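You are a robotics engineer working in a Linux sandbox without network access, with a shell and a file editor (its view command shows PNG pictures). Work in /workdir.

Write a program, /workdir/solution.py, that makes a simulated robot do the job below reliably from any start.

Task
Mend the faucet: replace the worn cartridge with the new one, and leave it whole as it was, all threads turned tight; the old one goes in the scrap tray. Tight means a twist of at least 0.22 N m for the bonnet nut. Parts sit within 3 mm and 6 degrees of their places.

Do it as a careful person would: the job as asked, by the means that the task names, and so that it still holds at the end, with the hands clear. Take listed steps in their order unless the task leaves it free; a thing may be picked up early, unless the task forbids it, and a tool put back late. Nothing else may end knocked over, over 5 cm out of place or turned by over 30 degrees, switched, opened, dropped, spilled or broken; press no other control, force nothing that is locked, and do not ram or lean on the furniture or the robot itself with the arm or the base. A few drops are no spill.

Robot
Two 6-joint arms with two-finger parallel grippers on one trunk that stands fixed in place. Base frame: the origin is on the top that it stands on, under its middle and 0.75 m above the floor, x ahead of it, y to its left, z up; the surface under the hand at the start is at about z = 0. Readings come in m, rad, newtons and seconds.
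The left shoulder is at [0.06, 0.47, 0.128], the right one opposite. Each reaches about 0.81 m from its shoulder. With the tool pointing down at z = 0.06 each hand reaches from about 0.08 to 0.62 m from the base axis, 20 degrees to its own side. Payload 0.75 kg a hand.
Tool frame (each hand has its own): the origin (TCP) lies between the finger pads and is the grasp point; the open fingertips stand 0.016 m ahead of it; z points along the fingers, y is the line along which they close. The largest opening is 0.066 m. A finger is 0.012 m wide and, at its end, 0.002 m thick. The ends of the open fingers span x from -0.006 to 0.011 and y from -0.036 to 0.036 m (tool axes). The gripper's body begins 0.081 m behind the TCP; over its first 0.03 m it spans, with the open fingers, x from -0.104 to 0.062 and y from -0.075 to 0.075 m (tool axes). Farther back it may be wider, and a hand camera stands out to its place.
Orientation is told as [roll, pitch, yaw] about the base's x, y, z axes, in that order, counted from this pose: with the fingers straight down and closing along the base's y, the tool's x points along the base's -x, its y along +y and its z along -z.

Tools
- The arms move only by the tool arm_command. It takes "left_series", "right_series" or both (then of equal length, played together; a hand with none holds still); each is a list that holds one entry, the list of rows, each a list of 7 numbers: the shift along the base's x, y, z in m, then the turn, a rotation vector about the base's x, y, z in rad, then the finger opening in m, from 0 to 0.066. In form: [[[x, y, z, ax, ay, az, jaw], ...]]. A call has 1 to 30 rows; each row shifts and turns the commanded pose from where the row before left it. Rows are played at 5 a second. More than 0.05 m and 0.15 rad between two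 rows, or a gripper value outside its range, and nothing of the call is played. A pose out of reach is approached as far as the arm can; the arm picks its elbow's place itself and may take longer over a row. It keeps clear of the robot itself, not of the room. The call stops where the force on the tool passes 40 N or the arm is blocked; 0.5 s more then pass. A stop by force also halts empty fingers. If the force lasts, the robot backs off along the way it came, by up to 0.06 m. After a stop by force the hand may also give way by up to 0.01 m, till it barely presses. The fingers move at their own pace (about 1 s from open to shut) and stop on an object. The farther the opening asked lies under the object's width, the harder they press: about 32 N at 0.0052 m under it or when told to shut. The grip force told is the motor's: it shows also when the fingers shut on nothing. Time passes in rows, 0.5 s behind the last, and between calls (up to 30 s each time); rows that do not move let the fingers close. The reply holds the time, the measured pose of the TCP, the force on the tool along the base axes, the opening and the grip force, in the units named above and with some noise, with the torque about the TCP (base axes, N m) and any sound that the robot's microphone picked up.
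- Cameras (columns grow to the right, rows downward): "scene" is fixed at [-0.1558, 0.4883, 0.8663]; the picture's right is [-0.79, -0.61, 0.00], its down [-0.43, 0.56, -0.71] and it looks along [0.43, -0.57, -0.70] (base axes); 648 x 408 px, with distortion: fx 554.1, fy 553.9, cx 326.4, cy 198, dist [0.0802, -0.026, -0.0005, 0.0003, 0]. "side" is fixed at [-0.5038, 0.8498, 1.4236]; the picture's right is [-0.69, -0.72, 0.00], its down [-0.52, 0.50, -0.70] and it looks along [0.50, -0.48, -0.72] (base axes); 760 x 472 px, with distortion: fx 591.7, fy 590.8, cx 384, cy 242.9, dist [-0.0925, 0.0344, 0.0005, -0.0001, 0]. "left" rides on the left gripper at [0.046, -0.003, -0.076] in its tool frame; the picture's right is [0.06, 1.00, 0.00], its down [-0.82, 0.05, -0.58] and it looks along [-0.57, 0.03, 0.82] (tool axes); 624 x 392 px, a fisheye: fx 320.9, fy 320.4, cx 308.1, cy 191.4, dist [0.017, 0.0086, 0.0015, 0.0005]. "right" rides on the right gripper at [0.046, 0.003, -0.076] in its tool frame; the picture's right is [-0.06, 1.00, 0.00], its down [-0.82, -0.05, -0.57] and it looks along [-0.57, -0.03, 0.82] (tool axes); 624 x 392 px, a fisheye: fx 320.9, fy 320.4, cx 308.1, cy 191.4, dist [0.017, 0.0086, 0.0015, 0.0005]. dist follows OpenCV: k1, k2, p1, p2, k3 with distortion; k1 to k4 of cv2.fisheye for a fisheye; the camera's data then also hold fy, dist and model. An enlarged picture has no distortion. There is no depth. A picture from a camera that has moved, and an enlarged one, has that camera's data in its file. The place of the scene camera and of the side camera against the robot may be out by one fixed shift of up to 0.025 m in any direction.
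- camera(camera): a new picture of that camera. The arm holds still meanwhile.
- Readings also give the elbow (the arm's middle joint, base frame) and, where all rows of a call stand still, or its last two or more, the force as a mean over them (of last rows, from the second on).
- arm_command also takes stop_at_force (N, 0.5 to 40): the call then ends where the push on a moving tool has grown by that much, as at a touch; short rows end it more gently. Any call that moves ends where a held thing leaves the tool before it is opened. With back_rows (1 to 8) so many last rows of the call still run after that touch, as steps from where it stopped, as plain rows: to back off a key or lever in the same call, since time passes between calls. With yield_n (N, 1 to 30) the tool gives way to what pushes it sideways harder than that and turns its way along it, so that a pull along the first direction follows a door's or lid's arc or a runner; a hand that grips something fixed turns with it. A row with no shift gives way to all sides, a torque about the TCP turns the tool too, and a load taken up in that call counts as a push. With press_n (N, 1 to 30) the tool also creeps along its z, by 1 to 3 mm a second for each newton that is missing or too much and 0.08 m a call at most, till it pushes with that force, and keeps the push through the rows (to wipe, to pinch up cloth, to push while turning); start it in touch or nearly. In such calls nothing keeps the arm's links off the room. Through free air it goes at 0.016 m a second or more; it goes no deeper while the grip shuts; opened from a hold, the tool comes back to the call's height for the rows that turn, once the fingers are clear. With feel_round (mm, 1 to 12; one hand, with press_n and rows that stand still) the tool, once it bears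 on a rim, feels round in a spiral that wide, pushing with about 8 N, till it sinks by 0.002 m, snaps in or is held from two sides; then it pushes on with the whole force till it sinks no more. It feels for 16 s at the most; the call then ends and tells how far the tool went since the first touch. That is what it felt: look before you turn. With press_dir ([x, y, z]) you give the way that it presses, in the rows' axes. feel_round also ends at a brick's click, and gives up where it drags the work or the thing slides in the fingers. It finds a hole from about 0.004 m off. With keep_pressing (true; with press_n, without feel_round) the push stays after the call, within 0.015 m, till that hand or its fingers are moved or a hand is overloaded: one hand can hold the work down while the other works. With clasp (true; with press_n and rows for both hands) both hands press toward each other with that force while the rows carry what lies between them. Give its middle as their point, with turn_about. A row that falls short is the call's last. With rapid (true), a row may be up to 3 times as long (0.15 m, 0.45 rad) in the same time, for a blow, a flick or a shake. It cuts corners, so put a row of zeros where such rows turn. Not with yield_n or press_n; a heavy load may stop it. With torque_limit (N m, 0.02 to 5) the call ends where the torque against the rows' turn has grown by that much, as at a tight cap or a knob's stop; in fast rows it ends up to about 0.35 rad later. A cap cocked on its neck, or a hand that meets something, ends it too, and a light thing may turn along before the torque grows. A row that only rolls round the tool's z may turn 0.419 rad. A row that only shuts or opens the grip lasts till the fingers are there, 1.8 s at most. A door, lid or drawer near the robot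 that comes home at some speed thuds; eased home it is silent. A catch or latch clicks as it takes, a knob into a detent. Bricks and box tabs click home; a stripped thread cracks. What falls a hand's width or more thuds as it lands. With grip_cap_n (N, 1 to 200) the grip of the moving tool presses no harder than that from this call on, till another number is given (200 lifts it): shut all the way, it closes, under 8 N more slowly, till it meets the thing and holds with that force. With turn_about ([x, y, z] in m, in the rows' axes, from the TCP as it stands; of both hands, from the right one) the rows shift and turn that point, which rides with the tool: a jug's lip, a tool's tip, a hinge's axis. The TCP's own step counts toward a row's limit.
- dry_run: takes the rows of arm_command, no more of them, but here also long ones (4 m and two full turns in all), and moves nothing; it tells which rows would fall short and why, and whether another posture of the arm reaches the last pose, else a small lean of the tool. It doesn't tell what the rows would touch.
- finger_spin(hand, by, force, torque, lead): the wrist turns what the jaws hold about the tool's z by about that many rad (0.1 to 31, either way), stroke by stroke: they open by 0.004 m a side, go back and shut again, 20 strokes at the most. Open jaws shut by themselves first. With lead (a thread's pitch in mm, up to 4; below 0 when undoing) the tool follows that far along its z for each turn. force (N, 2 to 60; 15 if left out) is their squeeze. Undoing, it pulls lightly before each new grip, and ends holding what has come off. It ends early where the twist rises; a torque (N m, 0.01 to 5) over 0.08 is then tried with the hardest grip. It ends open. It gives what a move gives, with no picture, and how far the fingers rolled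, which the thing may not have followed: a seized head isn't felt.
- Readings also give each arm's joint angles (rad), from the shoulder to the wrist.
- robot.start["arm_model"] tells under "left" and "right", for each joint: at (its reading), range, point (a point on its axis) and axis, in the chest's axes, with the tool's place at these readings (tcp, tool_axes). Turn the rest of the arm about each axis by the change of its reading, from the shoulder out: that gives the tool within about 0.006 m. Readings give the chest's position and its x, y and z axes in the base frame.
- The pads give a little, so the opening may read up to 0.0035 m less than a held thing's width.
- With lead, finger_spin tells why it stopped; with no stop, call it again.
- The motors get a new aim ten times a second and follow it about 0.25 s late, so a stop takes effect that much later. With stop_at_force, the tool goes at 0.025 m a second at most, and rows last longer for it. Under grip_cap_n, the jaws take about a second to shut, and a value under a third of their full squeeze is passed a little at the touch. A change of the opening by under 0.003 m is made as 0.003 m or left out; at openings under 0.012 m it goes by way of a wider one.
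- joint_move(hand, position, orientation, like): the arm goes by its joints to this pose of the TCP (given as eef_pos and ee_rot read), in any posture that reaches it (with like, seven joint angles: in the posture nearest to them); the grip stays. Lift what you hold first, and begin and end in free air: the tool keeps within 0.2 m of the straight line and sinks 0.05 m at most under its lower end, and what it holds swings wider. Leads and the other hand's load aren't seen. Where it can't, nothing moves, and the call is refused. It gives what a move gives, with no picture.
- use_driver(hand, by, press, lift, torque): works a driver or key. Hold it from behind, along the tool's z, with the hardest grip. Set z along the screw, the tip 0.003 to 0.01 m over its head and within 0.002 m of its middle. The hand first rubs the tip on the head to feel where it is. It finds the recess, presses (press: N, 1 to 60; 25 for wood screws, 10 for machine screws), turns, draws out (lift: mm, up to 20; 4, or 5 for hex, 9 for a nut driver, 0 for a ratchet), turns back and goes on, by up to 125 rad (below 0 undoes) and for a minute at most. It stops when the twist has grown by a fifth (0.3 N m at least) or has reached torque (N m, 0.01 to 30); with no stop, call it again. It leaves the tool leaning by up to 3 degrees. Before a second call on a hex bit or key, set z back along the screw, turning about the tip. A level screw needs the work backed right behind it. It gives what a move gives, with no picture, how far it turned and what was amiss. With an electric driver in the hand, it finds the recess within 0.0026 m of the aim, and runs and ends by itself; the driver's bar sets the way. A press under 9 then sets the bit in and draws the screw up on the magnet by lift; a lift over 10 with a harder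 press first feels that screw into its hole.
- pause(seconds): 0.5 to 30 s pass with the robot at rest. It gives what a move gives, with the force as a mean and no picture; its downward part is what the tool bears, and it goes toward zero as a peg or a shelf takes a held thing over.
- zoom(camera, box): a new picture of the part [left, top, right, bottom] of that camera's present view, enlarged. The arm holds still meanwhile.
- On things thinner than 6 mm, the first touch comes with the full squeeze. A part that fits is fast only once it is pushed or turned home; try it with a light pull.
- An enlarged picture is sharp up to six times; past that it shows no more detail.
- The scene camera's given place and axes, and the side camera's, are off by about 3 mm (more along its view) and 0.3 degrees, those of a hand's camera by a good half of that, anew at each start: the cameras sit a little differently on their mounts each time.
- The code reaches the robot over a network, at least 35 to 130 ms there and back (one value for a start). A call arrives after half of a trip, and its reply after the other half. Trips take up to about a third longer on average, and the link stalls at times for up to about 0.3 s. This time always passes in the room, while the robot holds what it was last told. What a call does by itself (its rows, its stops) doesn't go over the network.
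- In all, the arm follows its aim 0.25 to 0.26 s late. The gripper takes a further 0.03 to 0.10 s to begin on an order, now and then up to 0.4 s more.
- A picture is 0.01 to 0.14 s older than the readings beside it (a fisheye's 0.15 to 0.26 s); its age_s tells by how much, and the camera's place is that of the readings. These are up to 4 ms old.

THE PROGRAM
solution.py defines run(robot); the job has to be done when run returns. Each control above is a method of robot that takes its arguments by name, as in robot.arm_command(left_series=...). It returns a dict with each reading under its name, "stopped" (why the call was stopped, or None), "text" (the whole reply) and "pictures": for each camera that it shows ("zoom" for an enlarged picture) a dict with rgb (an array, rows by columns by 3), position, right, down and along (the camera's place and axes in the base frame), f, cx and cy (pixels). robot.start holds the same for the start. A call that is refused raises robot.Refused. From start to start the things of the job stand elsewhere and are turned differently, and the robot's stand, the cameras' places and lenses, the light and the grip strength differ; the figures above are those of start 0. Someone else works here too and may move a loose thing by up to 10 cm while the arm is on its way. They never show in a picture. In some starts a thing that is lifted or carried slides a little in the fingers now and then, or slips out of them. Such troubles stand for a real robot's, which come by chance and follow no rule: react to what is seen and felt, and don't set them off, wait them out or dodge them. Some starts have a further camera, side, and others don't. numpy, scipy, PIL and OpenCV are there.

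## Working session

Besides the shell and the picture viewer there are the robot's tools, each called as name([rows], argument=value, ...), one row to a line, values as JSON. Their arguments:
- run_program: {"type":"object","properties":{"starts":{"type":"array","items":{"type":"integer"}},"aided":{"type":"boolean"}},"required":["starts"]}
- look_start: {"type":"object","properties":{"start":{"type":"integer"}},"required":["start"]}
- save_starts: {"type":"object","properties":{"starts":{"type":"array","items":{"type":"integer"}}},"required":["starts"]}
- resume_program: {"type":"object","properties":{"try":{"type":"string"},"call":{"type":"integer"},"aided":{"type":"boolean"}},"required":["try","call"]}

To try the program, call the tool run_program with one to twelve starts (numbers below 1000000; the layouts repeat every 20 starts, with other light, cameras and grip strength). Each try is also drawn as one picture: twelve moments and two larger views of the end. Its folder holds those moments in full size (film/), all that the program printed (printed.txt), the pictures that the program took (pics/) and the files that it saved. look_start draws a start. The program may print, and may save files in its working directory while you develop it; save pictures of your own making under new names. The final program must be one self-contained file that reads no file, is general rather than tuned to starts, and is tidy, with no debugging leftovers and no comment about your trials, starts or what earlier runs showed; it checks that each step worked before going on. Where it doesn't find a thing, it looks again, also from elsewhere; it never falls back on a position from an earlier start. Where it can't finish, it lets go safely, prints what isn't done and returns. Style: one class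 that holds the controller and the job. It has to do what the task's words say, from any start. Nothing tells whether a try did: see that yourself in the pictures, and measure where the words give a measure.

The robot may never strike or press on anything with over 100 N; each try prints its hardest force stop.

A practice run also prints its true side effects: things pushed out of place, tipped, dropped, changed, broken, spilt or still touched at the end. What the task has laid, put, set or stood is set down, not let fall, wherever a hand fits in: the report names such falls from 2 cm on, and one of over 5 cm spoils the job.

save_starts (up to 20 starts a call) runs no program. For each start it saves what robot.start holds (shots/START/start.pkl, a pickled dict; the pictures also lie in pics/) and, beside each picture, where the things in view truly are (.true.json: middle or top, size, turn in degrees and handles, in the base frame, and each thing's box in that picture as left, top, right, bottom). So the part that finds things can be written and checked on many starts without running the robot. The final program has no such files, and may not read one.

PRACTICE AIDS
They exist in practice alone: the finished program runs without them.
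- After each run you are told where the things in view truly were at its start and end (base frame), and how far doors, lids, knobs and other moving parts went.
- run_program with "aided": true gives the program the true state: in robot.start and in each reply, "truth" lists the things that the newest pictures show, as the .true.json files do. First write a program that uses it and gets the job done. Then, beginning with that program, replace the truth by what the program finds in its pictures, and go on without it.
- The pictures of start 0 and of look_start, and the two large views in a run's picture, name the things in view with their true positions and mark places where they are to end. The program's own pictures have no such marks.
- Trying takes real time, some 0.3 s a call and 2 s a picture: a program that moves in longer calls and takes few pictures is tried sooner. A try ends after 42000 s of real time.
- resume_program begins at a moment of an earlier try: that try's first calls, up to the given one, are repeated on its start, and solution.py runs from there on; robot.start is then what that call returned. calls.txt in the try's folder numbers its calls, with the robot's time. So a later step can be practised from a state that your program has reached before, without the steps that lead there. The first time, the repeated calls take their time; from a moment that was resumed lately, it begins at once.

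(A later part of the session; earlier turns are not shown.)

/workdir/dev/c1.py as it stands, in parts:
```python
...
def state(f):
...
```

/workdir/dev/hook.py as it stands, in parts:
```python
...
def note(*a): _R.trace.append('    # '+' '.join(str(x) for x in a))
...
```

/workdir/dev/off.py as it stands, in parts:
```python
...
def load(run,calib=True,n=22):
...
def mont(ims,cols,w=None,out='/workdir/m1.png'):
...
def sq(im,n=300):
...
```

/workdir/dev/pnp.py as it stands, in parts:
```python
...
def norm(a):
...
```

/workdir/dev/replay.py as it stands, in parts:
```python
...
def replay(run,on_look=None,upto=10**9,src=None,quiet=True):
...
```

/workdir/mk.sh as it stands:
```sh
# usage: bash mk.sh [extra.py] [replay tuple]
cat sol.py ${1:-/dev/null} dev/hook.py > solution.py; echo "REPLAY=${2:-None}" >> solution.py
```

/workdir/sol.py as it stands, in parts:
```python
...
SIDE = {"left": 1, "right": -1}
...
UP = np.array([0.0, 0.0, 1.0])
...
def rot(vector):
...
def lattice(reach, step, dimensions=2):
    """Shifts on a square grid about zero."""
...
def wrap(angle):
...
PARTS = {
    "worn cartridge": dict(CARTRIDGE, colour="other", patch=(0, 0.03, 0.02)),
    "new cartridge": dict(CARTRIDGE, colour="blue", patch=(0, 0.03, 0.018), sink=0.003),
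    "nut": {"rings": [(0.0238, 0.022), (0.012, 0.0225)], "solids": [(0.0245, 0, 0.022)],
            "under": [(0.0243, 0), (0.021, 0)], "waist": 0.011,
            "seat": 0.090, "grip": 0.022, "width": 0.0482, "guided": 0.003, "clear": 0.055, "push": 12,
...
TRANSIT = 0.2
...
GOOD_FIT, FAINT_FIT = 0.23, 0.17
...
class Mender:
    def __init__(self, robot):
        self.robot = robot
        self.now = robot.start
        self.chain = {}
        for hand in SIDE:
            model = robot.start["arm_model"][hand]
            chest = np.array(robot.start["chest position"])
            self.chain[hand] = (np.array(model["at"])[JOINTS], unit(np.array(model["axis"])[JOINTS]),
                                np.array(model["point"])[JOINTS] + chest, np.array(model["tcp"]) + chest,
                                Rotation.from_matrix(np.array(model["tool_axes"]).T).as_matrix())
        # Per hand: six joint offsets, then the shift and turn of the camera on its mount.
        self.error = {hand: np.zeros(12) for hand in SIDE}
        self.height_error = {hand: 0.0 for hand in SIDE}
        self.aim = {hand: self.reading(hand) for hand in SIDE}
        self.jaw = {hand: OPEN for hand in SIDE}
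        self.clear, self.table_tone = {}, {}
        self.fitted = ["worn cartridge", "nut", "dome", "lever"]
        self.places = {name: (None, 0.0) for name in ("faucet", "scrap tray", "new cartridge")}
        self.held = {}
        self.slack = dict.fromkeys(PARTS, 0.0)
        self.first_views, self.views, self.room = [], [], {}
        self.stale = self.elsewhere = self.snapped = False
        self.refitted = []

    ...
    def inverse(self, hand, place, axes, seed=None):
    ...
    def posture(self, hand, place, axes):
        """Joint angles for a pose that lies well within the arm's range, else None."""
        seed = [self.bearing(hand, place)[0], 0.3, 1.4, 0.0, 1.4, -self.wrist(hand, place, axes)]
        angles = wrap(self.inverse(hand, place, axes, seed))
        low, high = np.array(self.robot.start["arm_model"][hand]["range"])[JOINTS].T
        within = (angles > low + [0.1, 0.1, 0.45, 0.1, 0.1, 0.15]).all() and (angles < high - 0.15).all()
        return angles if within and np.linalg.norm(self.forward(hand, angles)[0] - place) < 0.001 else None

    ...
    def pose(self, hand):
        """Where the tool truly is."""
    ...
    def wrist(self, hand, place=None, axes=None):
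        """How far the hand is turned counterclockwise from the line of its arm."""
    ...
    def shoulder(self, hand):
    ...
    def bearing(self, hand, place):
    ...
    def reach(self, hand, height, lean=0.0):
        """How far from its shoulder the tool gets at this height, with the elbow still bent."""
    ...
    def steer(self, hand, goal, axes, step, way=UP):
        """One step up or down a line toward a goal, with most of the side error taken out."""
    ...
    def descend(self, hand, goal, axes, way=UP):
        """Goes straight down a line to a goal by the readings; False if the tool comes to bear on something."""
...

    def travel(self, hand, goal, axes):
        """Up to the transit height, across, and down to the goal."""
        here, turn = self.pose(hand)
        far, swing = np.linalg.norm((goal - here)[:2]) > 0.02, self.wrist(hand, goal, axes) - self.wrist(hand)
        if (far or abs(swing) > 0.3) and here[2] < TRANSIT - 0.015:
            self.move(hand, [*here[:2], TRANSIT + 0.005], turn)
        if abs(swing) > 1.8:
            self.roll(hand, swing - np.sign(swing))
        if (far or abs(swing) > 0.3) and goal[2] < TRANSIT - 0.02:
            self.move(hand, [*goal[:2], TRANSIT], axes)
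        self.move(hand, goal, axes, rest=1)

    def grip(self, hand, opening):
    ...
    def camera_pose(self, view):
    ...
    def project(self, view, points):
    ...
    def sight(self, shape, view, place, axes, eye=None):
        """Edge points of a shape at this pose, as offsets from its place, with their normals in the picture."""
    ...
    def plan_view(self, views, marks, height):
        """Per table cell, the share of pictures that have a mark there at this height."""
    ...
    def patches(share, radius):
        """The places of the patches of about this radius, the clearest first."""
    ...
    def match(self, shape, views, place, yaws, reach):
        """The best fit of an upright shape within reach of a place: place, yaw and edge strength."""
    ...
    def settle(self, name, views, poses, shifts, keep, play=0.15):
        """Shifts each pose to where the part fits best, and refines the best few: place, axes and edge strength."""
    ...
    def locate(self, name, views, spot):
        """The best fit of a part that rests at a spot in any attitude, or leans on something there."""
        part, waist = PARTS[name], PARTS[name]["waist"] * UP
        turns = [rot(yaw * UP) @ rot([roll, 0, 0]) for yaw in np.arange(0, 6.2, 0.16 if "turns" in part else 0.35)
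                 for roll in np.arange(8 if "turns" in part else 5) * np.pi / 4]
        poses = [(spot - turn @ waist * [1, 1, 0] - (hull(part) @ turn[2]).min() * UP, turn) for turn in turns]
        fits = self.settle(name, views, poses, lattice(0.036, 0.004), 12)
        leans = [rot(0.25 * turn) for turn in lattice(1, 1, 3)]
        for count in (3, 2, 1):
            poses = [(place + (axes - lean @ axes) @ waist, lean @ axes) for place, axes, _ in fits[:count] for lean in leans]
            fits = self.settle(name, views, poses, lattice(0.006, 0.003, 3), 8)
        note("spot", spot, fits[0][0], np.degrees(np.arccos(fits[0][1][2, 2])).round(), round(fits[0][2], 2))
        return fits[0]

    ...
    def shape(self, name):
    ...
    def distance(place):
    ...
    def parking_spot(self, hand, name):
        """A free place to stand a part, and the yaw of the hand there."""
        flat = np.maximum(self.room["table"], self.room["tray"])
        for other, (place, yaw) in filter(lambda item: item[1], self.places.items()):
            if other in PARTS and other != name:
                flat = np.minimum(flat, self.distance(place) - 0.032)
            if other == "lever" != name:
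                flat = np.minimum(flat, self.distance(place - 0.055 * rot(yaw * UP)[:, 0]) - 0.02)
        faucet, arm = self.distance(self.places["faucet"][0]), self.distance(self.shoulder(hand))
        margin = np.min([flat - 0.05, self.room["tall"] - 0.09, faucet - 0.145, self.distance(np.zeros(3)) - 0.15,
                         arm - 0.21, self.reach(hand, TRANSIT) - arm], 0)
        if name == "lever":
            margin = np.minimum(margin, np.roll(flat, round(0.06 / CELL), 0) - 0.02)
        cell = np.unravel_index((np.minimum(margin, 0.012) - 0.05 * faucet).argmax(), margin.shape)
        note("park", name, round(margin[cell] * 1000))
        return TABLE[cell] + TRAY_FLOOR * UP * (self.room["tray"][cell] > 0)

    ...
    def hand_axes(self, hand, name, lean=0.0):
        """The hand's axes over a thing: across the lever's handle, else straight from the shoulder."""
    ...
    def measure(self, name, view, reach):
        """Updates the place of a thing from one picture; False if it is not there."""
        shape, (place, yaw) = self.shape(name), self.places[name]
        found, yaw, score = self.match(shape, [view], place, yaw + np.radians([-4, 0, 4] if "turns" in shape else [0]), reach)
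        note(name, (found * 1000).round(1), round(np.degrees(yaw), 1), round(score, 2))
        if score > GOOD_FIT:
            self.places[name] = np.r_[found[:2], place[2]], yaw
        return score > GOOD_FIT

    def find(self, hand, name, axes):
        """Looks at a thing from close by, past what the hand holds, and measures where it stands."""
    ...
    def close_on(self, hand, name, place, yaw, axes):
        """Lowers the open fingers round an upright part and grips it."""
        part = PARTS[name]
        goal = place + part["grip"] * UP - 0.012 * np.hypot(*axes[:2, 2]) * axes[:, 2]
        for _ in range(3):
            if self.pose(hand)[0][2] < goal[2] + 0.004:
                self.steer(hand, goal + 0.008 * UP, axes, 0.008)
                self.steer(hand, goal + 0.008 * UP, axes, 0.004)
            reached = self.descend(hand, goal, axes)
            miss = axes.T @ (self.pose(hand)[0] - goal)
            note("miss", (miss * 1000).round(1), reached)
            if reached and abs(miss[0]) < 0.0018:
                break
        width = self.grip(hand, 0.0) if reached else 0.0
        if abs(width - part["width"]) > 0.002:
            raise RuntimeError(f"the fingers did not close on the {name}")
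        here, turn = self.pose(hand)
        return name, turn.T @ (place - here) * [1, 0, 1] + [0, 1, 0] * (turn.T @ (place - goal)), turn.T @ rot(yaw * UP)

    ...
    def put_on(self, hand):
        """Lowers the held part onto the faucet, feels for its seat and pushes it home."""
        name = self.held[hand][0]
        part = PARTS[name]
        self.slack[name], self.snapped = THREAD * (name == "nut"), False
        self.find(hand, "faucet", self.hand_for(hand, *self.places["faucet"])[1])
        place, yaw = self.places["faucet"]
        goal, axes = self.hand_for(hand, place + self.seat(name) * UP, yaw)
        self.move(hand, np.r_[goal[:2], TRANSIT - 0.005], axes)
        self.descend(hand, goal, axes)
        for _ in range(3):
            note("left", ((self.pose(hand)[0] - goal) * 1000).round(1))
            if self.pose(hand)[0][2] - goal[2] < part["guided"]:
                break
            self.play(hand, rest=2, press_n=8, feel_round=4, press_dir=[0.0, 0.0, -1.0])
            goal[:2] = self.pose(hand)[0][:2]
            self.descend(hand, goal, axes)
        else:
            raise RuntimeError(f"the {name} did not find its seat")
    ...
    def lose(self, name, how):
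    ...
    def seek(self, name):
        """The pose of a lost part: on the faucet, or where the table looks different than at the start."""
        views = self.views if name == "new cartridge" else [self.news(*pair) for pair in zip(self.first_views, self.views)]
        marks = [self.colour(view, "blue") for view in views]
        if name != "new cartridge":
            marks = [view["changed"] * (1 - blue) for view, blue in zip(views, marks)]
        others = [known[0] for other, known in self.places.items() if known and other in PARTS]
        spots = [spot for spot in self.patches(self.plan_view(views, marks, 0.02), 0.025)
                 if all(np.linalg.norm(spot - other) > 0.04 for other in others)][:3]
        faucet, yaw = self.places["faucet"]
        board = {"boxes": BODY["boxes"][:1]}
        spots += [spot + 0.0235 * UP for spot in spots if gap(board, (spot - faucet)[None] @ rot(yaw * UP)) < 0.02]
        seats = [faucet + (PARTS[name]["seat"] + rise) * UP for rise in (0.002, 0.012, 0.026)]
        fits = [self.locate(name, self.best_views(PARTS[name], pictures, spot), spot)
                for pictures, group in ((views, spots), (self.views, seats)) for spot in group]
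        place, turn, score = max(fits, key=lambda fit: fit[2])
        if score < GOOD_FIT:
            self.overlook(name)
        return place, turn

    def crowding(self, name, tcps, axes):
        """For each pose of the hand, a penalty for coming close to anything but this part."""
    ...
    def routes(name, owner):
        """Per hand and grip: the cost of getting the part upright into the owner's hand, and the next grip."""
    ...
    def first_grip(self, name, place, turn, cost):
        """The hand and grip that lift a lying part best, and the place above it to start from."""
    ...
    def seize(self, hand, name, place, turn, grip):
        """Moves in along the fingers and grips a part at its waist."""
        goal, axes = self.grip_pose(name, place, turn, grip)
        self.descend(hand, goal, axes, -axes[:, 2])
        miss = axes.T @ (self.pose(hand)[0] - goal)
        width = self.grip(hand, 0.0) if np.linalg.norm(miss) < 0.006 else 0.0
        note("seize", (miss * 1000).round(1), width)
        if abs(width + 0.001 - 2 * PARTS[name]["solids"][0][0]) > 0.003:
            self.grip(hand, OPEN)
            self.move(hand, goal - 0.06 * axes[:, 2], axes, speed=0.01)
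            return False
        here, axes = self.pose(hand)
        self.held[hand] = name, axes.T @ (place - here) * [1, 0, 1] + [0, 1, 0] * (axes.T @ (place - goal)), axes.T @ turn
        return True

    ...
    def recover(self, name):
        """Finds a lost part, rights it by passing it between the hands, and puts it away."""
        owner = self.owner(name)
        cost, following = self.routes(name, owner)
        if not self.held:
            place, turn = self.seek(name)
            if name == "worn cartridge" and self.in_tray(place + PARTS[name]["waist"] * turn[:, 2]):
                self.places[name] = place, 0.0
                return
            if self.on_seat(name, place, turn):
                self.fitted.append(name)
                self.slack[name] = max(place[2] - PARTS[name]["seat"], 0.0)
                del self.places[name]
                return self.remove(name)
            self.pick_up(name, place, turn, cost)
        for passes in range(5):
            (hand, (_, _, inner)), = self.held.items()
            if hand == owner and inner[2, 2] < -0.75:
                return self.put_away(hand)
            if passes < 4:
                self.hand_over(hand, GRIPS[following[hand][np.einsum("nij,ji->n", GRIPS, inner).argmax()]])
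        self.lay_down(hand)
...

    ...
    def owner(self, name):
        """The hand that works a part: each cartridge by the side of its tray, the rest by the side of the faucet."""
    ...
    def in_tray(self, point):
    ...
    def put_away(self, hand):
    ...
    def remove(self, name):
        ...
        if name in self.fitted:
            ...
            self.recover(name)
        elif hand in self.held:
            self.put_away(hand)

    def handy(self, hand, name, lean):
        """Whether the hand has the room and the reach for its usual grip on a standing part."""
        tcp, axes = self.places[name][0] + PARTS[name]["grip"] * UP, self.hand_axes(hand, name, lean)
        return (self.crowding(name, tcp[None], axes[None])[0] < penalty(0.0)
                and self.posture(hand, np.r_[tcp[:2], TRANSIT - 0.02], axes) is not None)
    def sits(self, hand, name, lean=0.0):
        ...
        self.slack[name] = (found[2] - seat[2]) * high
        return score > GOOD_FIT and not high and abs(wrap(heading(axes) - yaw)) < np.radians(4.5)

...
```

```bash
cd /workdir/dev && cat > c5.py <<'E'
from replay import *
np.set_printoptions(precision=3,suppress=True,linewidth=200)
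def cb(m,v,b):
    if hasattr(m,'_h'): return
    m._h=m.handy; G=m.G
    def handy(hand,name,lean):
        tcp,axes=m.places[name][0]+G['PARTS'][name]['grip']*G['UP'],m.hand_axes(hand,name,lean)
        pts=tcp+G['gripper'](G['PARTS'][name])[1]@axes.T
        gaps={o:round(float(G['gap'](m.shape(o),(pts-k[0])@G['rot'](k[1]*G['UP'])))*1000) for o,k in m.places.items() if k and o!=name}
        at=np.r_[tcp[:2],.18]; seed=[m.bearing(hand,at)[0],.3,1.4,0,1.4,-m.wrist(hand,at,axes)]
        print(sys.argv[1],hand,name,tcp,'crowd %.1f'%m.crowding(name,tcp[None],axes[None])[0],'min',min(gaps.items(),key=lambda x:x[1]),'mast',round(float(G['gap'](G['MAST'],pts))*1000),'d %.3f'%m.bearing(hand,tcp)[1],m.posture(hand,at,axes) is not None,G['wrap'](m.inverse(hand,at,axes,seed)))
        return m._h(hand,name,lean)
    m.handy=handy
m=replay(sys.argv[1],cb)
if '55' in sys.argv[1]: print(np.array(m.robot.start['arm_model']['left']['range'])[m.G['JOINTS']].T)
E
(python3 c5.py 028_start55 & python3 c5.py 028_start62; wait) 2>&1 | grep -v -e Trouble -e tight | cut -c1-220
```

```text
028_start55 left new cartridge [0.351 0.219 0.067] crowd 0.0 min ('faucet', 94) mast 276 d 0.385 True [ 0.712 -0.129  1.924  0.     0.981 -0.001]
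028_start55 right nut [ 0.172 -0.088  0.022] crowd 0.0 min ('faucet', 6) mast 67 d 0.398 True [ 1.284  0.137  1.558 -0.     1.447 -0.001]
028_start55 right dome [0.2   0.004 0.024] crowd 36.9 min ('faucet', -11) mast 70 d 0.494 True [ 1.283  0.493  1.026 -0.     1.624 -0.001]
028_start55 right lever [ 0.28  -0.188  0.019] crowd 0.5 min ('faucet', 5) mast 215 d 0.358 True [0.909 0.007 1.724 0.001 1.411 0.926]
[[-3.054 -1.815  0.035 -3.054 -1.833 -3.054]
 [ 3.054  1.222  3.107  3.054  2.199  3.054]]
028_start62 left new cartridge [0.204 0.294 0.067] crowd 0.0 min ('dome', 64) mast 228 d 0.227 True [ 0.886 -0.424  2.15   0.     1.417 -0.001]
028_start62 left nut [-0.043  0.24   0.022] crowd 0.0 min ('dome', 8) mast 90 d 0.252 True [ 1.993 -0.339  2.081  0.     1.4   -0.001]
028_start62 left dome [0.052 0.24  0.024] crowd 0.0 min ('lever', 53) mast 90 d 0.230 False [-1.536 -1.895  2.142 -0.     2.894  3.141]
028_start62 left lever [0.068 0.147 0.019] crowd 0.0 min ('faucet', 31) mast 31 d 0.323 False [-1.596 -1.923  1.852  0.012 -3.071 -1.585]
```

```bash
cd /workdir && n=$(grep -n "did not close" runs/028_start62/out.txt | head -1 | cut -d: -f1); sed -n "$((n-32)),$((n+1))p" runs/028_start62/out.txt | sed -E 's/ +/ /g; s/\[ /[/g; s/\|(faucet|nut|new|worn|lever) \[[^]]*\] [-0-9]+ [0-9]+ ?//g; s/move<steer<//' | cut -c1-130 | awk 'NR<=12||NR>20'; python3 - <<'E'
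import pickle,numpy as np
s=pickle.load(open('/workdir/runs/028_start62/log.pkl','rb'))[0][2]
for h in('left','right'): print(np.round(s['arm_model'][h]['axis'],2)[[0,1,3,4,5,6]].tolist())
E
```

```text
571 l descend p=[-51.2 248.6 27.1] z=[-13.3 -26.1] yaw=-116.5 F=[-1.6, 0.1, 4.5] Tz=-0.02 o=0.0546 
572 l descend p=[-51. 249.1 24. ] z=[-13.3 -26. ] yaw=-116.7 F=[-0.7, -1.2, 4.5] Tz=-0.01 o=0.0546 
573 l descend p=[-50.6 248.2 21.3] z=[-13.3 -26.1] yaw=-116.7 F=[0.2, -0.4, 5.6] Tz=-0.05 o=0.0546 
574 l descend p=[-50.9 246.1 21.3] z=[-13.3 -26.6] yaw=-115.6 F=[2.0, 2.0, 14.6] Tz=-0.03 o=0.0546 
 # set [-52.6 241.4 -1. ]
575 l relieve<let_go<set_down p=[-50.2 246.9 21.3] z=[-13.1 -26.5] yaw=-115.6 F=[-0.3, -2.4, -0.4] Tz=0.04 o=0.0546 
576 l grip<let_go<set_down p=[-49. 248.2 20.1] z=[-12.5 -26.3] yaw=-115.7 F=[-0.2, -0.4, -0.6] Tz=0.03 o=0.0657 
577 l let_go p=[-47.9 252.6 26.7] z=[-12.6 -25.5] yaw=-116.1 F=[-1.5, 0.6, -6.4] Tz=-0.03 o=0.0657 
578 l let_go p=[-49.2 248.6 36.4] z=[-12.9 -26.3] yaw=-115.5 F=[0.2, -0.7, -5.2] Tz=0.04 o=0.0657 
579 l let_go p=[-50. 247.2 46.7] z=[-12.8 -26.4] yaw=-115.5 F=[-0.1, -1.9, -6.1] Tz=0.01 o=0.0657 
580 l let_go p=[-50.5 246.9 58. ] z=[-13. -26.4] yaw=-115.8 F=[0.3, -0.8, -6.3] Tz=-0.02 o=0.0657 
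581 l move<travel<find p=[-52.6 243.3 203.5] z=[-13. -26.3] yaw=-115.7 F=[0.0, -1.2, -3.5] Tz=-0.01 o=0.0657 
 # dome [-51. 242.5 -1. ] 19.4 0.41
589 l move<take<fit p=[-50.5 243.2 59. ] z=[0. 0.1] yaw=-115.9 F=[0.4, -1.3, 3.5] Tz=0.04 o=0.0657 
590 l descend p=[-51. 241.9 52.6] z=[0.1 0.2] yaw=-115.6 F=[0.0, -0.8, 3.4] Tz=0.02 o=0.0657 
591 l descend p=[-50.5 242.1 46.4] z=[0.1 -0.2] yaw=-116.1 F=[0.5, -1.0, 3.6] Tz=-0.06 o=0.0657 
592 l descend p=[-50.8 242.6 40.2] z=[0.1 -0.3] yaw=-115.9 F=[0.3, -0.8, 3.4] Tz=-0.03 o=0.0657 
593 l descend p=[-51.8 243.9 34.3] z=[0. 0.3] yaw=-116.1 F=[-0.1, 0.7, 3.3] Tz=-0.02 o=0.0657 
594 l descend p=[-51.7 241.8 31. ] z=[0. -0.] yaw=-116.1 F=[-0.6, -1.2, 3.7] Tz=0.02 o=0.0657 
595 l descend p=[-51.1 242.6 28.4] z=[0. -0.] yaw=-116.0 F=[0.4, -1.3, 2.8] Tz=0.01 o=0.0657 
596 l descend p=[-51.2 242.2 26. ] z=[0. -0.] yaw=-116.0 F=[-0.4, -0.1, 3.4] Tz=0.04 o=0.0657 
597 l descend p=[-50.9 242.5 23.4] z=[0. -0.] yaw=-116.0 F=[-0.1, -1.8, 2.8] Tz=0.02 o=0.0657 
 # miss [0. 0.1 0.6] True
598 l grip<close_on<take p=[-50.8 242.9 22.5] z=[-0.1 -0.1] yaw=-116.2 F=[-1.2, -2.2, 2.6] Tz=0.02 o=0.0 
 # TROUBLE the fingers did not close on the dome 
599 l grip<let_go<back_off p=[-50.6 243.4 22.2] z=[-0.2 -0.1] yaw=-116.2 F=[-0.8, -2.8, 1.6] Tz=-0.05 o=0.066 
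[[0.0, 0.0, -1.0], [0.77, 0.64, 0.0], [0.77, 0.64, 0.0], [-0.62, 0.75, -0.22], [0.77, 0.64, 0.0], [0.01, -0.01, 1.0]]
[[0.0, 0.0, 1.0], [-0.87, 0.5, 0.0], [-0.87, 0.5, 0.0], [0.46, 0.81, 0.36], [-0.87, 0.5, -0.0], [-0.01, -0.01, -1.0]]
```

```bash
cd /workdir && grep -E "^(58[0-9]|60[0-9]|61[0-5]) cam" runs/028_start62/out.txt | sed -E 's/^([0-9]+).*(dome \[[^]]*\]).*/\1 \2/' | tr '\n' ';'; python3 - <<'E'
s=open('sol.py').read()
def rep(a,b,n=1):
    global s
    assert s.count(a)==n,(s.count(a),a)
    s=s.replace(a,b)
rep('''        seed = [self.bearing(hand, place)[0], 0.3, 1.4, 0.0, 1.4, -self.wrist(hand, place, axes)]
''','''        seed = [-SIDE[hand] * self.bearing(hand, place)[0], 0.3, 1.4, 0.0, 1.4, SIDE[hand] * self.wrist(hand, place, axes)]
''')
rep('''        faucet, arm = self.distance(self.places["faucet"][0]), self.distance(self.shoulder(hand))
        margin = np.min([flat - 0.05, self.room["tall"] - 0.09, faucet - 0.145, self.distance(np.zeros(3)) - 0.15,
                         arm - 0.21, self.reach(hand, TRANSIT) - arm], 0)
''','''        place, yaw = self.places["faucet"]
        faucet, spout, mast, arm = map(self.distance, (place, place - 0.1 * rot(yaw * UP)[:, 0], 0, self.shoulder(hand)))
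        margin = np.min([flat - 0.05, self.room["tall"] - 0.09, faucet - 0.145, spout - 0.085, mast - 0.15,
                         arm - 0.21, self.reach(hand, TRANSIT) - arm], 0)
''')
rep('''        found, yaw, score = self.match(shape, [view], place, yaw + np.radians([-4, 0, 4] if "turns" in shape else [0]), reach)
        note(name, (found * 1000).round(1), round(np.degrees(yaw), 1), round(score, 2))
        if score > GOOD_FIT:
            self.places[name] = np.r_[found[:2], place[2]], yaw
''','''        found, turn, score = self.match(shape, [view], place, yaw + np.radians([-4, 0, 4] if "turns" in shape else [0]), reach)
        note(name, (found * 1000).round(1), round(np.degrees(turn), 1), round(score, 2))
        if view["hand"] in self.held and abs(wrap(turn - yaw)) < 0.06:
            turn = yaw + wrap(turn - yaw) / 2
        if score > GOOD_FIT:
            self.places[name] = np.r_[found[:2], place[2]], turn
''')
rep('np.radians(4.5)','np.radians(4)')
open('sol.py','w').write(s)
E
cat dev/d5.py; grep -n "def parking_spot" -A 18 sol.py | tail -9
```

```text
584 dome [-53, 244, 17];588 dome [-53, 244, 17];614 dome [-4, 328, 17];
DROPS=('lever',)
class Dev(Mender):
    def put_away(s,h):
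        name=s.held[h][0]
        if name in s.done or name not in DROPS:
            super().put_away(h)
            if name==DROPS[-1]: raise KeyError('end')
            return
        s.done.add(name); p,R=s.pose(h)
        if name=='lever': s.move(h,p+[*s.rng.normal(0,.008,2),s.rng.uniform(0.01,.03)],R)
        else:
            q=s.parking_spot(h,name); b=s.bearing(h,q)[0]; s.travel(h,np.r_[q[:2],.2],facing(b))
            s.move(h,np.r_[q[:2],.15],facing(b,s.rng.uniform(.3,1.2)))
        del s.held[h]; s.grip(h,PARTS[name]['width']+.004); s.grip(h,OPEN); note('DROP',name); s.lose(name,'dropped')
    def work(s):
        s.done=set(); s.rng=np.random.default_rng(int(abs(s.now['right_eef_pos'][0]*1e4+s.now['left_joint angles'][3]*1e6)))
        super().work()
722-        margin = np.min([flat - 0.05, self.room["tall"] - 0.09, faucet - 0.145, spout - 0.085, mast - 0.15,
723-                         arm - 0.21, self.reach(hand, TRANSIT) - arm], 0)
724-        if name == "lever":
725-            margin = np.minimum(margin, np.roll(flat, round(0.06 / CELL), 0) - 0.02)
726-        cell = np.unravel_index((np.minimum(margin, 0.012) - 0.05 * faucet).argmax(), margin.shape)
727-        note("park", name, round(margin[cell] * 1000))
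728-        return TABLE[cell] + TRAY_FLOOR * UP * (self.room["tray"][cell] > 0)
729-
730-    def check_hold(self, view):
```

```bash
cd /workdir && python3 - <<'E'
s=open('sol.py').read()
def rep(a,b,n=1):
    global s
    assert s.count(a)==n,(s.count(a),a)
    s=s.replace(a,b)
rep('''            if name == "worn cartridge" and self.in_tray(place + PARTS[name]["waist"] * turn[:, 2]):
                self.places[name] = place, 0.0
                return
''','''            waist = place + PARTS[name]["waist"] * turn[:, 2]
            if name == "worn cartridge" and self.in_tray(waist):
                self.places[name] = waist, 0.0
                return
''')
rep('''        elif hand in self.held:
            self.put_away(hand)
''','''        elif hand in self.held:
            self.put_away(hand)
        if name == "worn cartridge":
            self.find(hand, "scrap tray", self.hand_axes(hand, "scrap tray"))
            if not self.in_tray(self.places[name][0]):
                self.lose(name, "is not in the scrap tray")
''')
open('sol.py','w').write(s)
E
sed -i "s/raise KeyError('end')/raise End()/; 1i class End(BaseException): pass" dev/d5.py; bash mk.sh dev/d5.py; python3 -c "import solution"
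```

```text
(no output)
```

run_program(starts=[82,83,74,77,66], aided=true)

```text
start 82: the program ran to its end; ended at 614 s after 397 calls; force stops 0; side effects: none; picture: runs/029_start82/film.png
truly, at the start (base frame, m): spare faucet middle [0.191, 0.019, 0.05], turned -88.0 degrees; new cartridge middle [0.202, 0.295, 0.042], turned -137.0 degrees; trim dome middle [0.221, 0.02, 0.105], turned -88.0 degrees; mixer lever middle [0.194, 0.019, 0.144], turned -88.0 degrees; scrap tray top [0.272, -0.211, 0.004], turned -75.0 degrees; faucet leaflet middle [0.47, 0.121, 0.133], turned -87.0 degrees; scrap tray middle [0.272, -0.211, 0.013], turned -75.0 degrees; parts tray middle [0.203, 0.28, 0.005], turned -95.0 degrees
truly, at the end (base frame, m): spare faucet middle [0.191, 0.019, 0.05], turned -88.0 degrees; new cartridge middle [0.202, 0.295, 0.042], turned -137.0 degrees; trim dome middle [0.221, 0.02, 0.105], turned -88.0 degrees; mixer lever middle [0.036, 0.152, 0.018], turned -90.0 degrees; worn cartridge middle [0.221, 0.02, 0.104], turned -88.0 degrees; scrap tray top [0.272, -0.211, 0.004], turned -75.0 degrees; parts tray middle [0.203, 0.28, 0.005], turned -95.0 degrees; faucet leaflet middle [0.47, 0.121, 0.133], turned -87.0 degrees; scrap tray middle [0.272, -0.211, 0.013], turned -75.0 degrees
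Trouble: the lever dropped.
Trouble: the lever could not be righted.
398 <run_path>.End

start 83: the program ran to its end; ended at 335 s after 201 calls; force stops 0; side effects: none; picture: runs/029_start83/film.png
truly, at the start (base frame, m): spare faucet middle [0.201, 0.035, 0.05], turned -49.0 degrees; new cartridge middle [0.293, 0.276, 0.042], turned -157.0 degrees; trim dome middle [0.223, 0.054, 0.105], turned -49.0 degrees; mixer lever middle [0.203, 0.037, 0.144], turned -49.0 degrees; scrap tray top [0.324, -0.178, 0.004], turned -79.0 degrees; parts tray middle [0.269, 0.289, 0.005], turned -79.0 degrees; faucet leaflet middle [0.533, 0.071, 0.133], turned -91.0 degrees; scrap tray middle [0.324, -0.178, 0.013], turned -79.0 degrees
truly, at the end (base frame, m): spare faucet middle [0.201, 0.035, 0.05], turned -49.0 degrees; new cartridge middle [0.293, 0.276, 0.042], turned -157.0 degrees; trim dome middle [0.223, 0.055, 0.105], turned -49.0 degrees; mixer lever middle [0.331, 0.131, 0.018], turned -81.0 degrees; worn cartridge middle [0.223, 0.055, 0.104], turned -49.0 degrees; scrap tray top [0.326, -0.181, 0.004], turned -79.0 degrees; faucet leaflet middle [0.533, 0.071, 0.133], turned -91.0 degrees; parts tray middle [0.269, 0.289, 0.005], turned -79.0 degrees; scrap tray middle [0.326, -0.181, 0.013], turned -79.0 degrees; washing tub middle [0.395, 0.55, 0.035], turned -90.0 degrees; orange t-shirt middle [0.386, 0.553, 0.036], its own corners (two of the hem, then the upper outer ends) [[0.39, 0.474, 0.005], [0.382, 0.546, 0.005], [0.484, 0.602, 0.005], [0.309, 0.498, 0.005]], the middle of its top edge [0.409, 0.637, 0.009], 21% lying open
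Trouble: the lever dropped.
202 <run_path>.End

start 74: the program ran to its end; ended at 740 s after 391 calls; force stops 0; side effects: none; picture: runs/029_start74/film.png
truly, at the start (base frame, m): spare faucet middle [0.286, 0.032, 0.05], turned -56.0 degrees; new cartridge middle [0.295, 0.221, 0.042], turned 80.0 degrees; trim dome middle [0.311, 0.048, 0.105], turned -56.0 degrees; mixer lever middle [0.289, 0.034, 0.144], turned -56.0 degrees; scrap tray top [0.339, -0.192, 0.004], turned -90.0 degrees; parts tray middle [0.278, 0.29, 0.005], turned -73.0 degrees; scrap tray middle [0.339, -0.192, 0.013], turned -90.0 degrees; faucet leaflet middle [0.525, 0.03, 0.133], turned -88.0 degrees
truly, at the end (base frame, m): spare faucet middle [0.287, 0.032, 0.05], turned -56.0 degrees; new cartridge middle [0.295, 0.221, 0.042], turned 80.0 degrees; trim dome middle [0.311, 0.049, 0.105], turned -56.0 degrees; mixer lever middle [0.206, 0.064, 0.038], turned -132.0 degrees; worn cartridge middle [0.311, 0.049, 0.104], turned -56.0 degrees; scrap tray top [0.339, -0.192, 0.004], turned -90.0 degrees; orange t-shirt middle [0.386, 0.553, 0.036], its own corners (two of the hem, then the upper outer ends) [[0.39, 0.474, 0.005], [0.382, 0.546, 0.005], [0.484, 0.602, 0.005], [0.309, 0.498, 0.005]], the middle of its top edge [0.409, 0.637, 0.009], 21% lying open; washing tub middle [0.395, 0.55, 0.035], turned -90.0 degrees; parts tray middle [0.278, 0.29, 0.005], turned -73.0 degrees; scrap tray middle [0.339, -0.192, 0.013], turned -90.0 degrees
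Trouble: the lever dropped.
Trouble: the lever is not to be seen.
Trouble: the lever could not be gripped.
Trouble: the lever is not to be seen.
Trouble: the lever is not to be seen.
Trouble: the lever is not to be seen.
Trouble: the lever is not to be seen.
Not done: remove the lever, remove the dome, remove the nut, remove the worn cartridge, fit the new cartridge, fit the nut, fit the dome, fit the lever

start 77: the program ran to its end; ended at 314 s after 189 calls; force stops 0; side effects: none; picture: runs/029_start77/film.png
truly, at the start (base frame, m): spare faucet middle [0.273, 0.047, 0.05], turned -127.0 degrees; new cartridge middle [0.383, 0.229, 0.042], turned -88.0 degrees; trim dome middle [0.296, 0.029, 0.105], turned -127.0 degrees; mixer lever middle [0.275, 0.045, 0.144], turned -127.0 degrees; scrap tray top [0.327, -0.189, 0.004], turned -71.0 degrees; scrap tray middle [0.327, -0.189, 0.013], turned -71.0 degrees; parts tray middle [0.336, 0.287, 0.005], turned -88.0 degrees; faucet leaflet middle [0.583, 0.052, 0.133], turned -84.0 degrees
truly, at the end (base frame, m): spare faucet middle [0.273, 0.047, 0.05], turned -127.0 degrees; new cartridge middle [0.383, 0.229, 0.042], turned -88.0 degrees; trim dome middle [0.295, 0.029, 0.105], turned -127.0 degrees; mixer lever middle [0.164, 0.185, 0.018], turned -89.0 degrees; worn cartridge middle [0.296, 0.029, 0.104], turned -127.0 degrees; scrap tray top [0.327, -0.189, 0.004], turned -71.0 degrees; parts tray middle [0.336, 0.287, 0.005], turned -88.0 degrees; scrap tray middle [0.327, -0.189, 0.013], turned -71.0 degrees; faucet leaflet middle [0.588, 0.052, 0.133], turned -84.0 degrees; orange t-shirt middle [0.436, 0.553, 0.036], its own corners (two of the hem, then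 the upper outer ends) [[0.44, 0.474, 0.005], [0.432, 0.546, 0.005], [0.534, 0.602, 0.005], [0.359, 0.498, 0.005]], the middle of its top edge [0.459, 0.637, 0.009], 21% lying open
Trouble: the lever dropped.
190 <run_path>.End

start 66: the program ran to its end; ended at 273 s after 167 calls; force stops 0; side effects: none; picture: runs/029_start66/film.png
truly, at the start (base frame, m): spare faucet middle [0.296, -0.104, 0.05], turned -114.0 degrees; new cartridge middle [0.348, 0.1, 0.042], turned 136.0 degrees; trim dome middle [0.323, -0.116, 0.105], turned -114.0 degrees; mixer lever middle [0.299, -0.105, 0.144], turned -114.0 degrees; scrap tray top [0.371, -0.347, 0.004], turned -85.0 degrees; scrap tray middle [0.371, -0.347, 0.013], turned -85.0 degrees; orange t-shirt middle [0.436, 0.403, 0.036], its own corners (two of the hem, then the upper outer ends) [[0.44, 0.324, 0.005], [0.432, 0.396, 0.005], [0.534, 0.452, 0.005], [0.359, 0.348, 0.005]], the middle of its top edge [0.459, 0.487, 0.009], 21% lying open; washing tub middle [0.445, 0.4, 0.035], turned -90.0 degrees; faucet leaflet middle [0.579, -0.104, 0.133], turned -85.0 degrees
truly, at the end (base frame, m): spare faucet middle [0.296, -0.105, 0.05], turned -114.0 degrees; new cartridge middle [0.348, 0.1, 0.042], turned 136.0 degrees; trim dome middle [0.323, -0.117, 0.105], turned -114.0 degrees; mixer lever middle [0.189, -0.246, 0.018], turned -90.0 degrees; worn cartridge middle [0.323, -0.117, 0.104], turned -114.0 degrees; scrap tray top [0.379, -0.37, 0.004], turned -75.0 degrees; scrap tray middle [0.379, -0.37, 0.013], turned -75.0 degrees; orange t-shirt middle [0.436, 0.403, 0.036], its own corners (two of the hem, then the upper outer ends) [[0.44, 0.324, 0.005], [0.432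, 0.396, 0.005], [0.534, 0.452, 0.005], [0.359, 0.348, 0.005]], the middle of its top edge [0.459, 0.487, 0.009], 21% lying open; washing tub middle [0.445, 0.4, 0.035], turned -90.0 degrees; faucet leaflet middle [0.579, -0.104, 0.133], turned -85.0 degrees; parts tray middle [0.345, 0.153, 0.005], turned -89.0 degrees
Trouble: the lever dropped.
168 <run_path>.End
```

```bash
cd /workdir && bash dev/rec.sh 029_start74 029_start82 029_start66 029_start77 | sed -E 's/ +/ /g; s/\[ /[/g' | cut -c1-150; cd dev && python3 cache.py 029_start74 >/dev/null 2>&1; ls cache | grep 029
```

```text
== 029_start74
# DROP lever 
# TROUBLE the lever dropped 
 best [0.3308 0.0728 0.1609] 129.0 0.19 next [0.18, 0.18] TRUE 119 lever [206, 64, 38] -132 47 
# TROUBLE the lever is not to be seen 
 best [-0.147 0.5142 0.021 ] 36.0 0.27 next [0.2, 0.19] TRUE 169 lever [206, 64, 38] -132 47 
# grip left (11, 11) 14.9 12.2 38 
# along [-12. -12. -5.] [-0. 0. 0.] 0.0 0.0 [-0.1484 0.4976 0.015 ] 176 lever [206, 64, 38] -132 47 
 best [-0.1744 0.5179 0.0471] 148.0 0.34 next [] TRUE 176 lever [206, 64, 38] -132 47 
# grip left (6, 1) 19.9 11.1 32 
# along [-12. -12. -5.] [-0. 0. 0.] 0.0 0.0 [-0.1633 0.5245 0.0592] 182 lever [206, 64, 38] -132 47 
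 best [-0.1674 0.5116 0.0517] 148.0 0.35 next [] TRUE 182 lever [206, 64, 38] -132 47 
# grip left (5, 2) 22.4 10.7 30 
# along [-12. -12. -5.] [0. -0. -0.] 0.0 0.0 [-0.1515 0.5139 0.0591] 188 lever [206, 64, 38] -132 47 
 best [-0.1604 0.5043 0.0565] 147.0 0.36 next [] TRUE 188 lever [206, 64, 38] -132 47 
# TROUBLE the lever could not be gripped 
 best [0.2454 0.0561 0.045 ] 84.0 0.21 next [0.21, 0.2] TRUE 237 lever [206, 64, 38] -132 47 
# TROUBLE the lever is not to be seen 
 best [0.2921 0.0542 0.1717] 127.0 0.18 next [0.18, 0.17] TRUE 287 lever [206, 64, 38] -132 47 
# TROUBLE the lever is not to be seen 
 best [-0.1905 0.5312 0.0382] 149.0 0.22 next [0.21, 0.19] TRUE 337 lever [206, 64, 38] -132 47 
# TROUBLE the lever is not to be seen 
 best [0.3315 0.0726 0.1611] 130.0 0.18 next [0.18, 0.17] TRUE 387 lever [206, 64, 38] -132 47 
# TROUBLE the lever is not to be seen 
== 029_start82
# DROP lever 
# TROUBLE the lever dropped 
 best [0.0935 0.0756 0.0263] 175.0 0.43 next [0.2, 0.19] TRUE 122 lever [82, 50, 14] 161 175 
# grip left (6, 6) 18.0 0.4 5 
# along [-1.2 0.1 0.1] [0.9 0.6 -0.9] 0.28 0.11 [0.0924 0.0759 0.0262] 129 lever [82, 50, 14] 161 175 
# seize [-1. -1.2 1.8] 0.0376 
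# hold lever [-0.1 1. -0.8] [-0.3 1.1 0.1] 0.28 146 lever [88, 47, 186] 161 175 
# along [1.2 0.5 1.8] [-1.3 -0.4 0.4] 0.16 0.06 [0.2804 0.0076 0.2944] 155 lever [280, -24, 303] 180 134 
# seize [-0.3 -1.5 -0.5] 0.0393 
# hold lever [2.2 0.3 -0.3] [-0.7 -1.4 0.6] 0.37 176 lever [266, -161, 295] -90 89 
# along [0.7 1.1 -0.2] [1.1 0.9 -0.7] 0.51 0.22 [0.2814 -0.0046 0.2811] 185 lever [281, -10, 314] 1 44 
# seize [-3. -1.7 2.5] 0.0274 
# hold lever [-2.6 0.2 5.3] [0. -12. 1.7] 0.13 206 lever [231, -169, 281] -73 5 
# along [6.4 1.8 -6.1] [-1. 0.4 -2.6] 0.11 0.09 [0.287 -0.0013 0.289 ] 215 lever [289, -26, 281] 15 40 
# seize [-0.8 -2.2 1.3] 0.0274 
# hold lever [-0.1 -0. 4.7] [0.9 -19.1 1.5] 0.14 236 lever [231, -169, 280] -73 3 
# along [1.8 2.5 6.9] [0. 0.7 -1.4] 0.1 0.09 [0.2819 -0.01 0.2802] 245 lever [288, -24, 279] 15 42 
# seize [-0.2 -0.1 -0.8] 0.0274 
# hold lever [-0. 0.1 4.2] [0.3 -19.8 1.5] 0.15 267 lever [230, -169, 280] -73 3 
# TROUBLE the lever could not be righted 
 best [0.1463 -0.1509 -0.0004] 1.0 0.42 next [0.25, 0.24] TRUE 348 lever [145, -178, 18] 3 0 
# grip left (1, 11) 3.8 1.8 29 
# along [-1.7 0.4 3.1] [0.3 -1.5 0.1] 0.49 0.17 [0.1461 -0.1539 -0.0023] 354 lever [145, -178, 18] 3 0 
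# seize [-3.5 0.8 -0.9] 0.0376 
# hold lever [0.5 -0.1 -2.4] [0.3 0.3 0.2] 0.34 374 lever [149, -148, 189] 2 1 
# hold lever [-0.1 1. 0.7] [-0.5 -0.8 -0.8] 0.37 377 lever [34, 155, 65] -90 1 
# set [63.5 152.3 -1.2] 
== 029_start66
# DROP lever 
# TROUBLE the lever dropped 
 best [0.332 -0.2679 -0.0004] 2.0 0.39 next [0.39, 0.31] TRUE 122 lever [312, -253, 18] -118 0 
# grip right (0, 10) 1.3 0.0 2 
# along [0.2 1. 0.2] [-0.6 1.8 1.2] 0.45 0.0 [0.3312 -0.2686 -0.0006] 128 lever [312, -253, 18] -118 0 
# seize [0.1 0.2 -0.6] 0.0391 
# hold lever [0.4 -0.1 -1. ] [0.1 1.4 1.3] 0.47 145 lever [320, -252, 198] -119 0 
# hold lever [0.1 0. 0.9] [-0. -0.1 0.2] 0.46 148 lever [188, -252, 62] -88 1
# set [211.5 -247.5 -1.4] 
== 029_start77
# DROP lever 
# TROUBLE the lever dropped 
 best [0.4536 0.0641 0.0239] 175.0 0.37 next [0.24, 0.21] TRUE 115 lever [471, 42, 14] -156 175 
# grip right (7, 16) 6.6 1.0 29 
# along [0.6 -0. -3.6] [-0.6 0.8 0.5] 0.31 0.17 [0.452 0.0625 0.0268] 121 lever [471, 42, 14] -156 175 
# seize [3.4 0.1 2.6] 0.0387 
# hold lever [-2.6 1.2 1. ] [-0.6 4.8 2. ] 0.27 137 lever [451, 29, 197] -159 174 
# along [-3.4 -4.3 -4.7] [1.3 2.6 -2.1] 0.49 0.2 [0.2756 -0.0028 0.282 ] 146 lever [261, 13, 303] -19 75 
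# seize [-1. -0.3 -0.4] 0.0377 
# hold lever [-0.6 0.1 -2.3] [-1.5 -0.8 -1.2] 0.4 166 lever [289, 167, 283] 106 3 
# hold lever [-0.5 1.1 1.6] [0.4 7.2 -1.6] 0.37 170 lever [160, 187, 58] -88 9
# set [184.1 184.4 -0.7] 
029_start74_0.pkl
029_start74_1.pkl
029_start74_2.pkl
029_start74_3.pkl
029_start74_4.pkl
029_start74_5.pkl
```

```bash
cd /workdir/dev && cat > c6.py <<'E'
from c1 import *
sol.note=lambda *a: print('  ',*a)
m,S=state('cache/029_start74_0.pkl'); print(S['truth'],m.places['faucet'])
c=np.array([.21,.065,.04]); V=sorted(m.views,key=lambda v:-len(m.sight(PARTS['lever'],v,c,np.eye(3))[0])/np.linalg.norm(m.camera_pose(v)[0]-c))[:8]
ims=[]
for v in V:
    u=m.project(v,c).astype(int); r=int(320*.075/np.linalg.norm(m.camera_pose(v)[0]-c)); P=cv2.copyMakeBorder(v['rgb'],200,200,200,200,0); ims.append(sq(P[u[1]+200-r:u[1]+200+r,u[0]+200-r:u[0]+200+r],280))
mont(ims,4)
try: m.seek('lever')
except Exception as e: print(e)
E
python3 c6.py
```

```text
{'name': 'mixer lever', 'centre': [0.206, 0.064, 0.038], 'size': [0.04, 0.093, 0.036], 'yaw': -132.0, 'tilt': 47, 'foot_top_z': [-0.01, 0.087]} (array([ 0.3207,  0.0483, -0.    ]), np.float64(0.5841480354334213))
   spot [0.228 0.064 0.   ] [0.2534 0.0539 0.0001] 4.0 0.0
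   spot [0.336 0.008 0.   ] [ 0.358  -0.0045 -0.0027] 50.0 0.0
   spot [0.04  0.556 0.   ] [0.0314 0.5456 0.0166] 114.0 0.06
   spot [0.228  0.064  0.0235] [0.2469 0.0562 0.0444] 91.0 0.18
   spot [0.336  0.008  0.0235] [0.375  0.0495 0.0556] 97.0 0.1
   spot [0.3207 0.0483 0.128 ] [0.3308 0.0728 0.1609] 129.0 0.19
   spot [0.3207 0.0483 0.138 ] [0.3308 0.0728 0.161 ] 129.0 0.18
   spot [0.3207 0.0483 0.152 ] [0.3054 0.0696 0.1609] 47.0 0.15
the lever is not to be seen
```

View /workdir/m1.png

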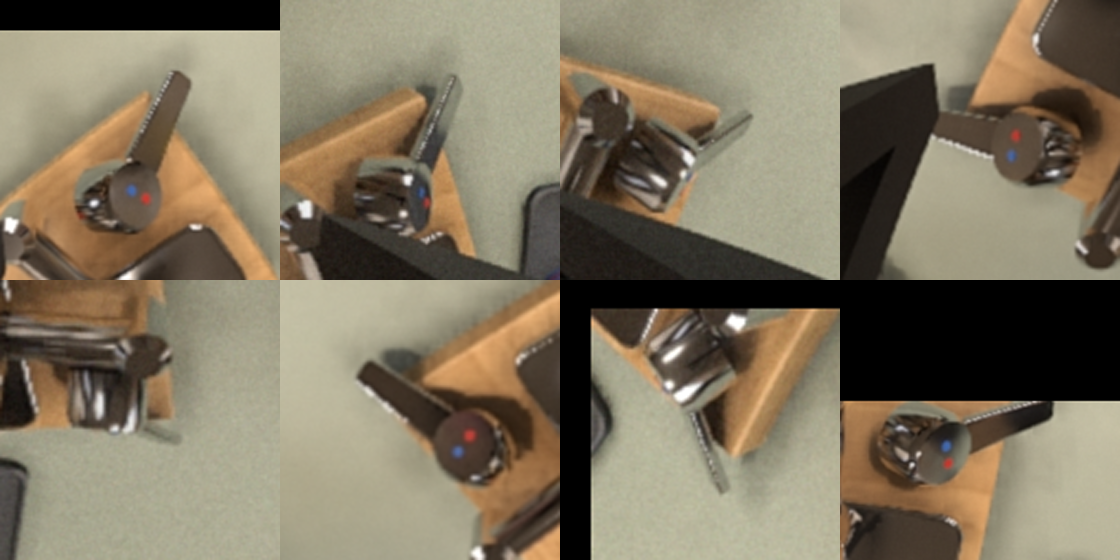

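```bash
cd /workdir && python3 - <<'E'
s=open('sol.py').read()
def rep(a,b,n=1):
    global s
    assert s.count(a)==n,(s.count(a),a)
    s=s.replace(a,b)
rep('''        turns = [rot(yaw * UP) @ rot([roll, 0, 0]) for yaw in np.arange(0, 6.2, 0.16 if "turns" in part else 0.35)
                 for roll in np.arange(8 if "turns" in part else 5) * np.pi / 4]
''','''        rolls, pitches, step = (range(0, 360, 45), (0, -28, 28), 9) if "turns" in part else (range(0, 181, 45), [0], 20)
        turns = Rotation.from_euler("xyz", list(itertools.product(rolls, pitches, range(0, 360, step))), degrees=True).as_matrix()
''')
rep('''        fits = self.settle(name, views, poses, lattice(0.036, 0.004), 12)
''','''        fits = self.settle(name, views, poses, lattice(0.036, 0.004), 24)
''')
rep('''        others = [known[0] for other, known in self.places.items() if known and other in PARTS]
        spots = [spot for spot in self.patches(self.plan_view(views, marks, 0.02), 0.025)
                 if all(np.linalg.norm(spot - other) > 0.04 for other in others)][:3]
''','''        taken = [(known[0], 0.04) for other, known in self.places.items() if known and other in PARTS]
        taken += [(self.shoulder(hand), 0.12) for hand in SIDE]
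        spots = [spot for spot in self.patches(self.plan_view(views, marks, 0.02), 0.025)
                 if all(np.hypot(*(spot - place)[:2]) > radius for place, radius in taken)][:3]
''')
rep('''    def travel(self''','''    def approach(self, hand, goal, axes, way=UP):
        """Takes the open fingers to a grip, anew from a little back if they end beside it; whether they got there."""
        for _ in range(3):
            if (self.pose(hand)[0] - goal) @ way < 0.004:
                self.steer(hand, goal + 0.008 * way, axes, 0.008, way)
                self.steer(hand, goal + 0.008 * way, axes, 0.004, way)
            self.descend(hand, goal, axes, way)
            miss = self.pose(hand)[0] - goal
            note("miss", (axes.T @ miss * 1000).round(1))
            if miss @ way < 0.004 and abs(miss @ axes[:, 0]) < 0.0018:
                break
        return miss @ way < 0.004 and abs(miss @ axes[:, 0]) < 0.005

    def travel(self''')
a=s.index('''        for _ in range(3):
            if self.pose(hand)[0][2] < goal[2] + 0.004:'''); b=s.index('''        if abs(width - part["width"]) > 0.002:''')
s=s[:a]+'''        width = self.grip(hand, 0.0) if self.approach(hand, goal, axes) else 0.0
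'''+s[b:]
rep('''        self.descend(hand, goal, axes, -axes[:, 2])
        miss = axes.T @ (self.pose(hand)[0] - goal)
        width = self.grip(hand, 0.0) if np.linalg.norm(miss) < 0.006 else 0.0
        note("seize", (miss * 1000).round(1), width)
''','''        width = self.grip(hand, 0.0) if self.approach(hand, goal, axes, -axes[:, 2]) else 0.0
        note("seize", width)
''')
open('sol.py','w').write(s)
E
cd dev && cat > c7.py <<'E'
from c1 import *
sol.note=lambda *a: print('  ',*a) if a[0]!='spot' or a[-1]>.19 else 0
m,S=state(sys.argv[1]); print(S['truth']['centre'],S['truth']['tilt']); t=time.time()
try:
    p,R=m.seek('lever'); print(round(time.time()-t)); cost,_=m.routes('lever',m.owner('lever')); m.first_grip('lever',p,R,cost)
except RuntimeError as e: print(e)
E
(python3 c7.py cache/029_start74_0.pkl > /tmp/a & python3 c7.py cache/029_start74_1.pkl >/tmp/b; wait; cat /tmp/a /tmp/b)
```

```text
[0.206, 0.064, 0.038] 47
   spot [0.228 0.064 0.   ] [0.2469 0.0559 0.0443] 91.0 0.2
   spot [0.228  0.064  0.0235] [0.2399 0.0446 0.0403] 46.0 0.34
121
   grip left (11, 22) 3.8 1.8 17
[0.206, 0.064, 0.038] 47
   spot [0.224 0.064 0.   ] [0.2482 0.06   0.0447] 92.0 0.2
   spot [-0.2    0.492  0.   ] [-0.1728  0.4987  0.0623] 135.0 0.28
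   spot [0.224  0.064  0.0235] [0.2399 0.0444 0.0398] 46.0 0.3
   spot [0.3207 0.0483 0.138 ] [0.3197 0.0822 0.1964] 121.0 0.2
89
   grip left (11, 22) 4.1 2.1 17
```

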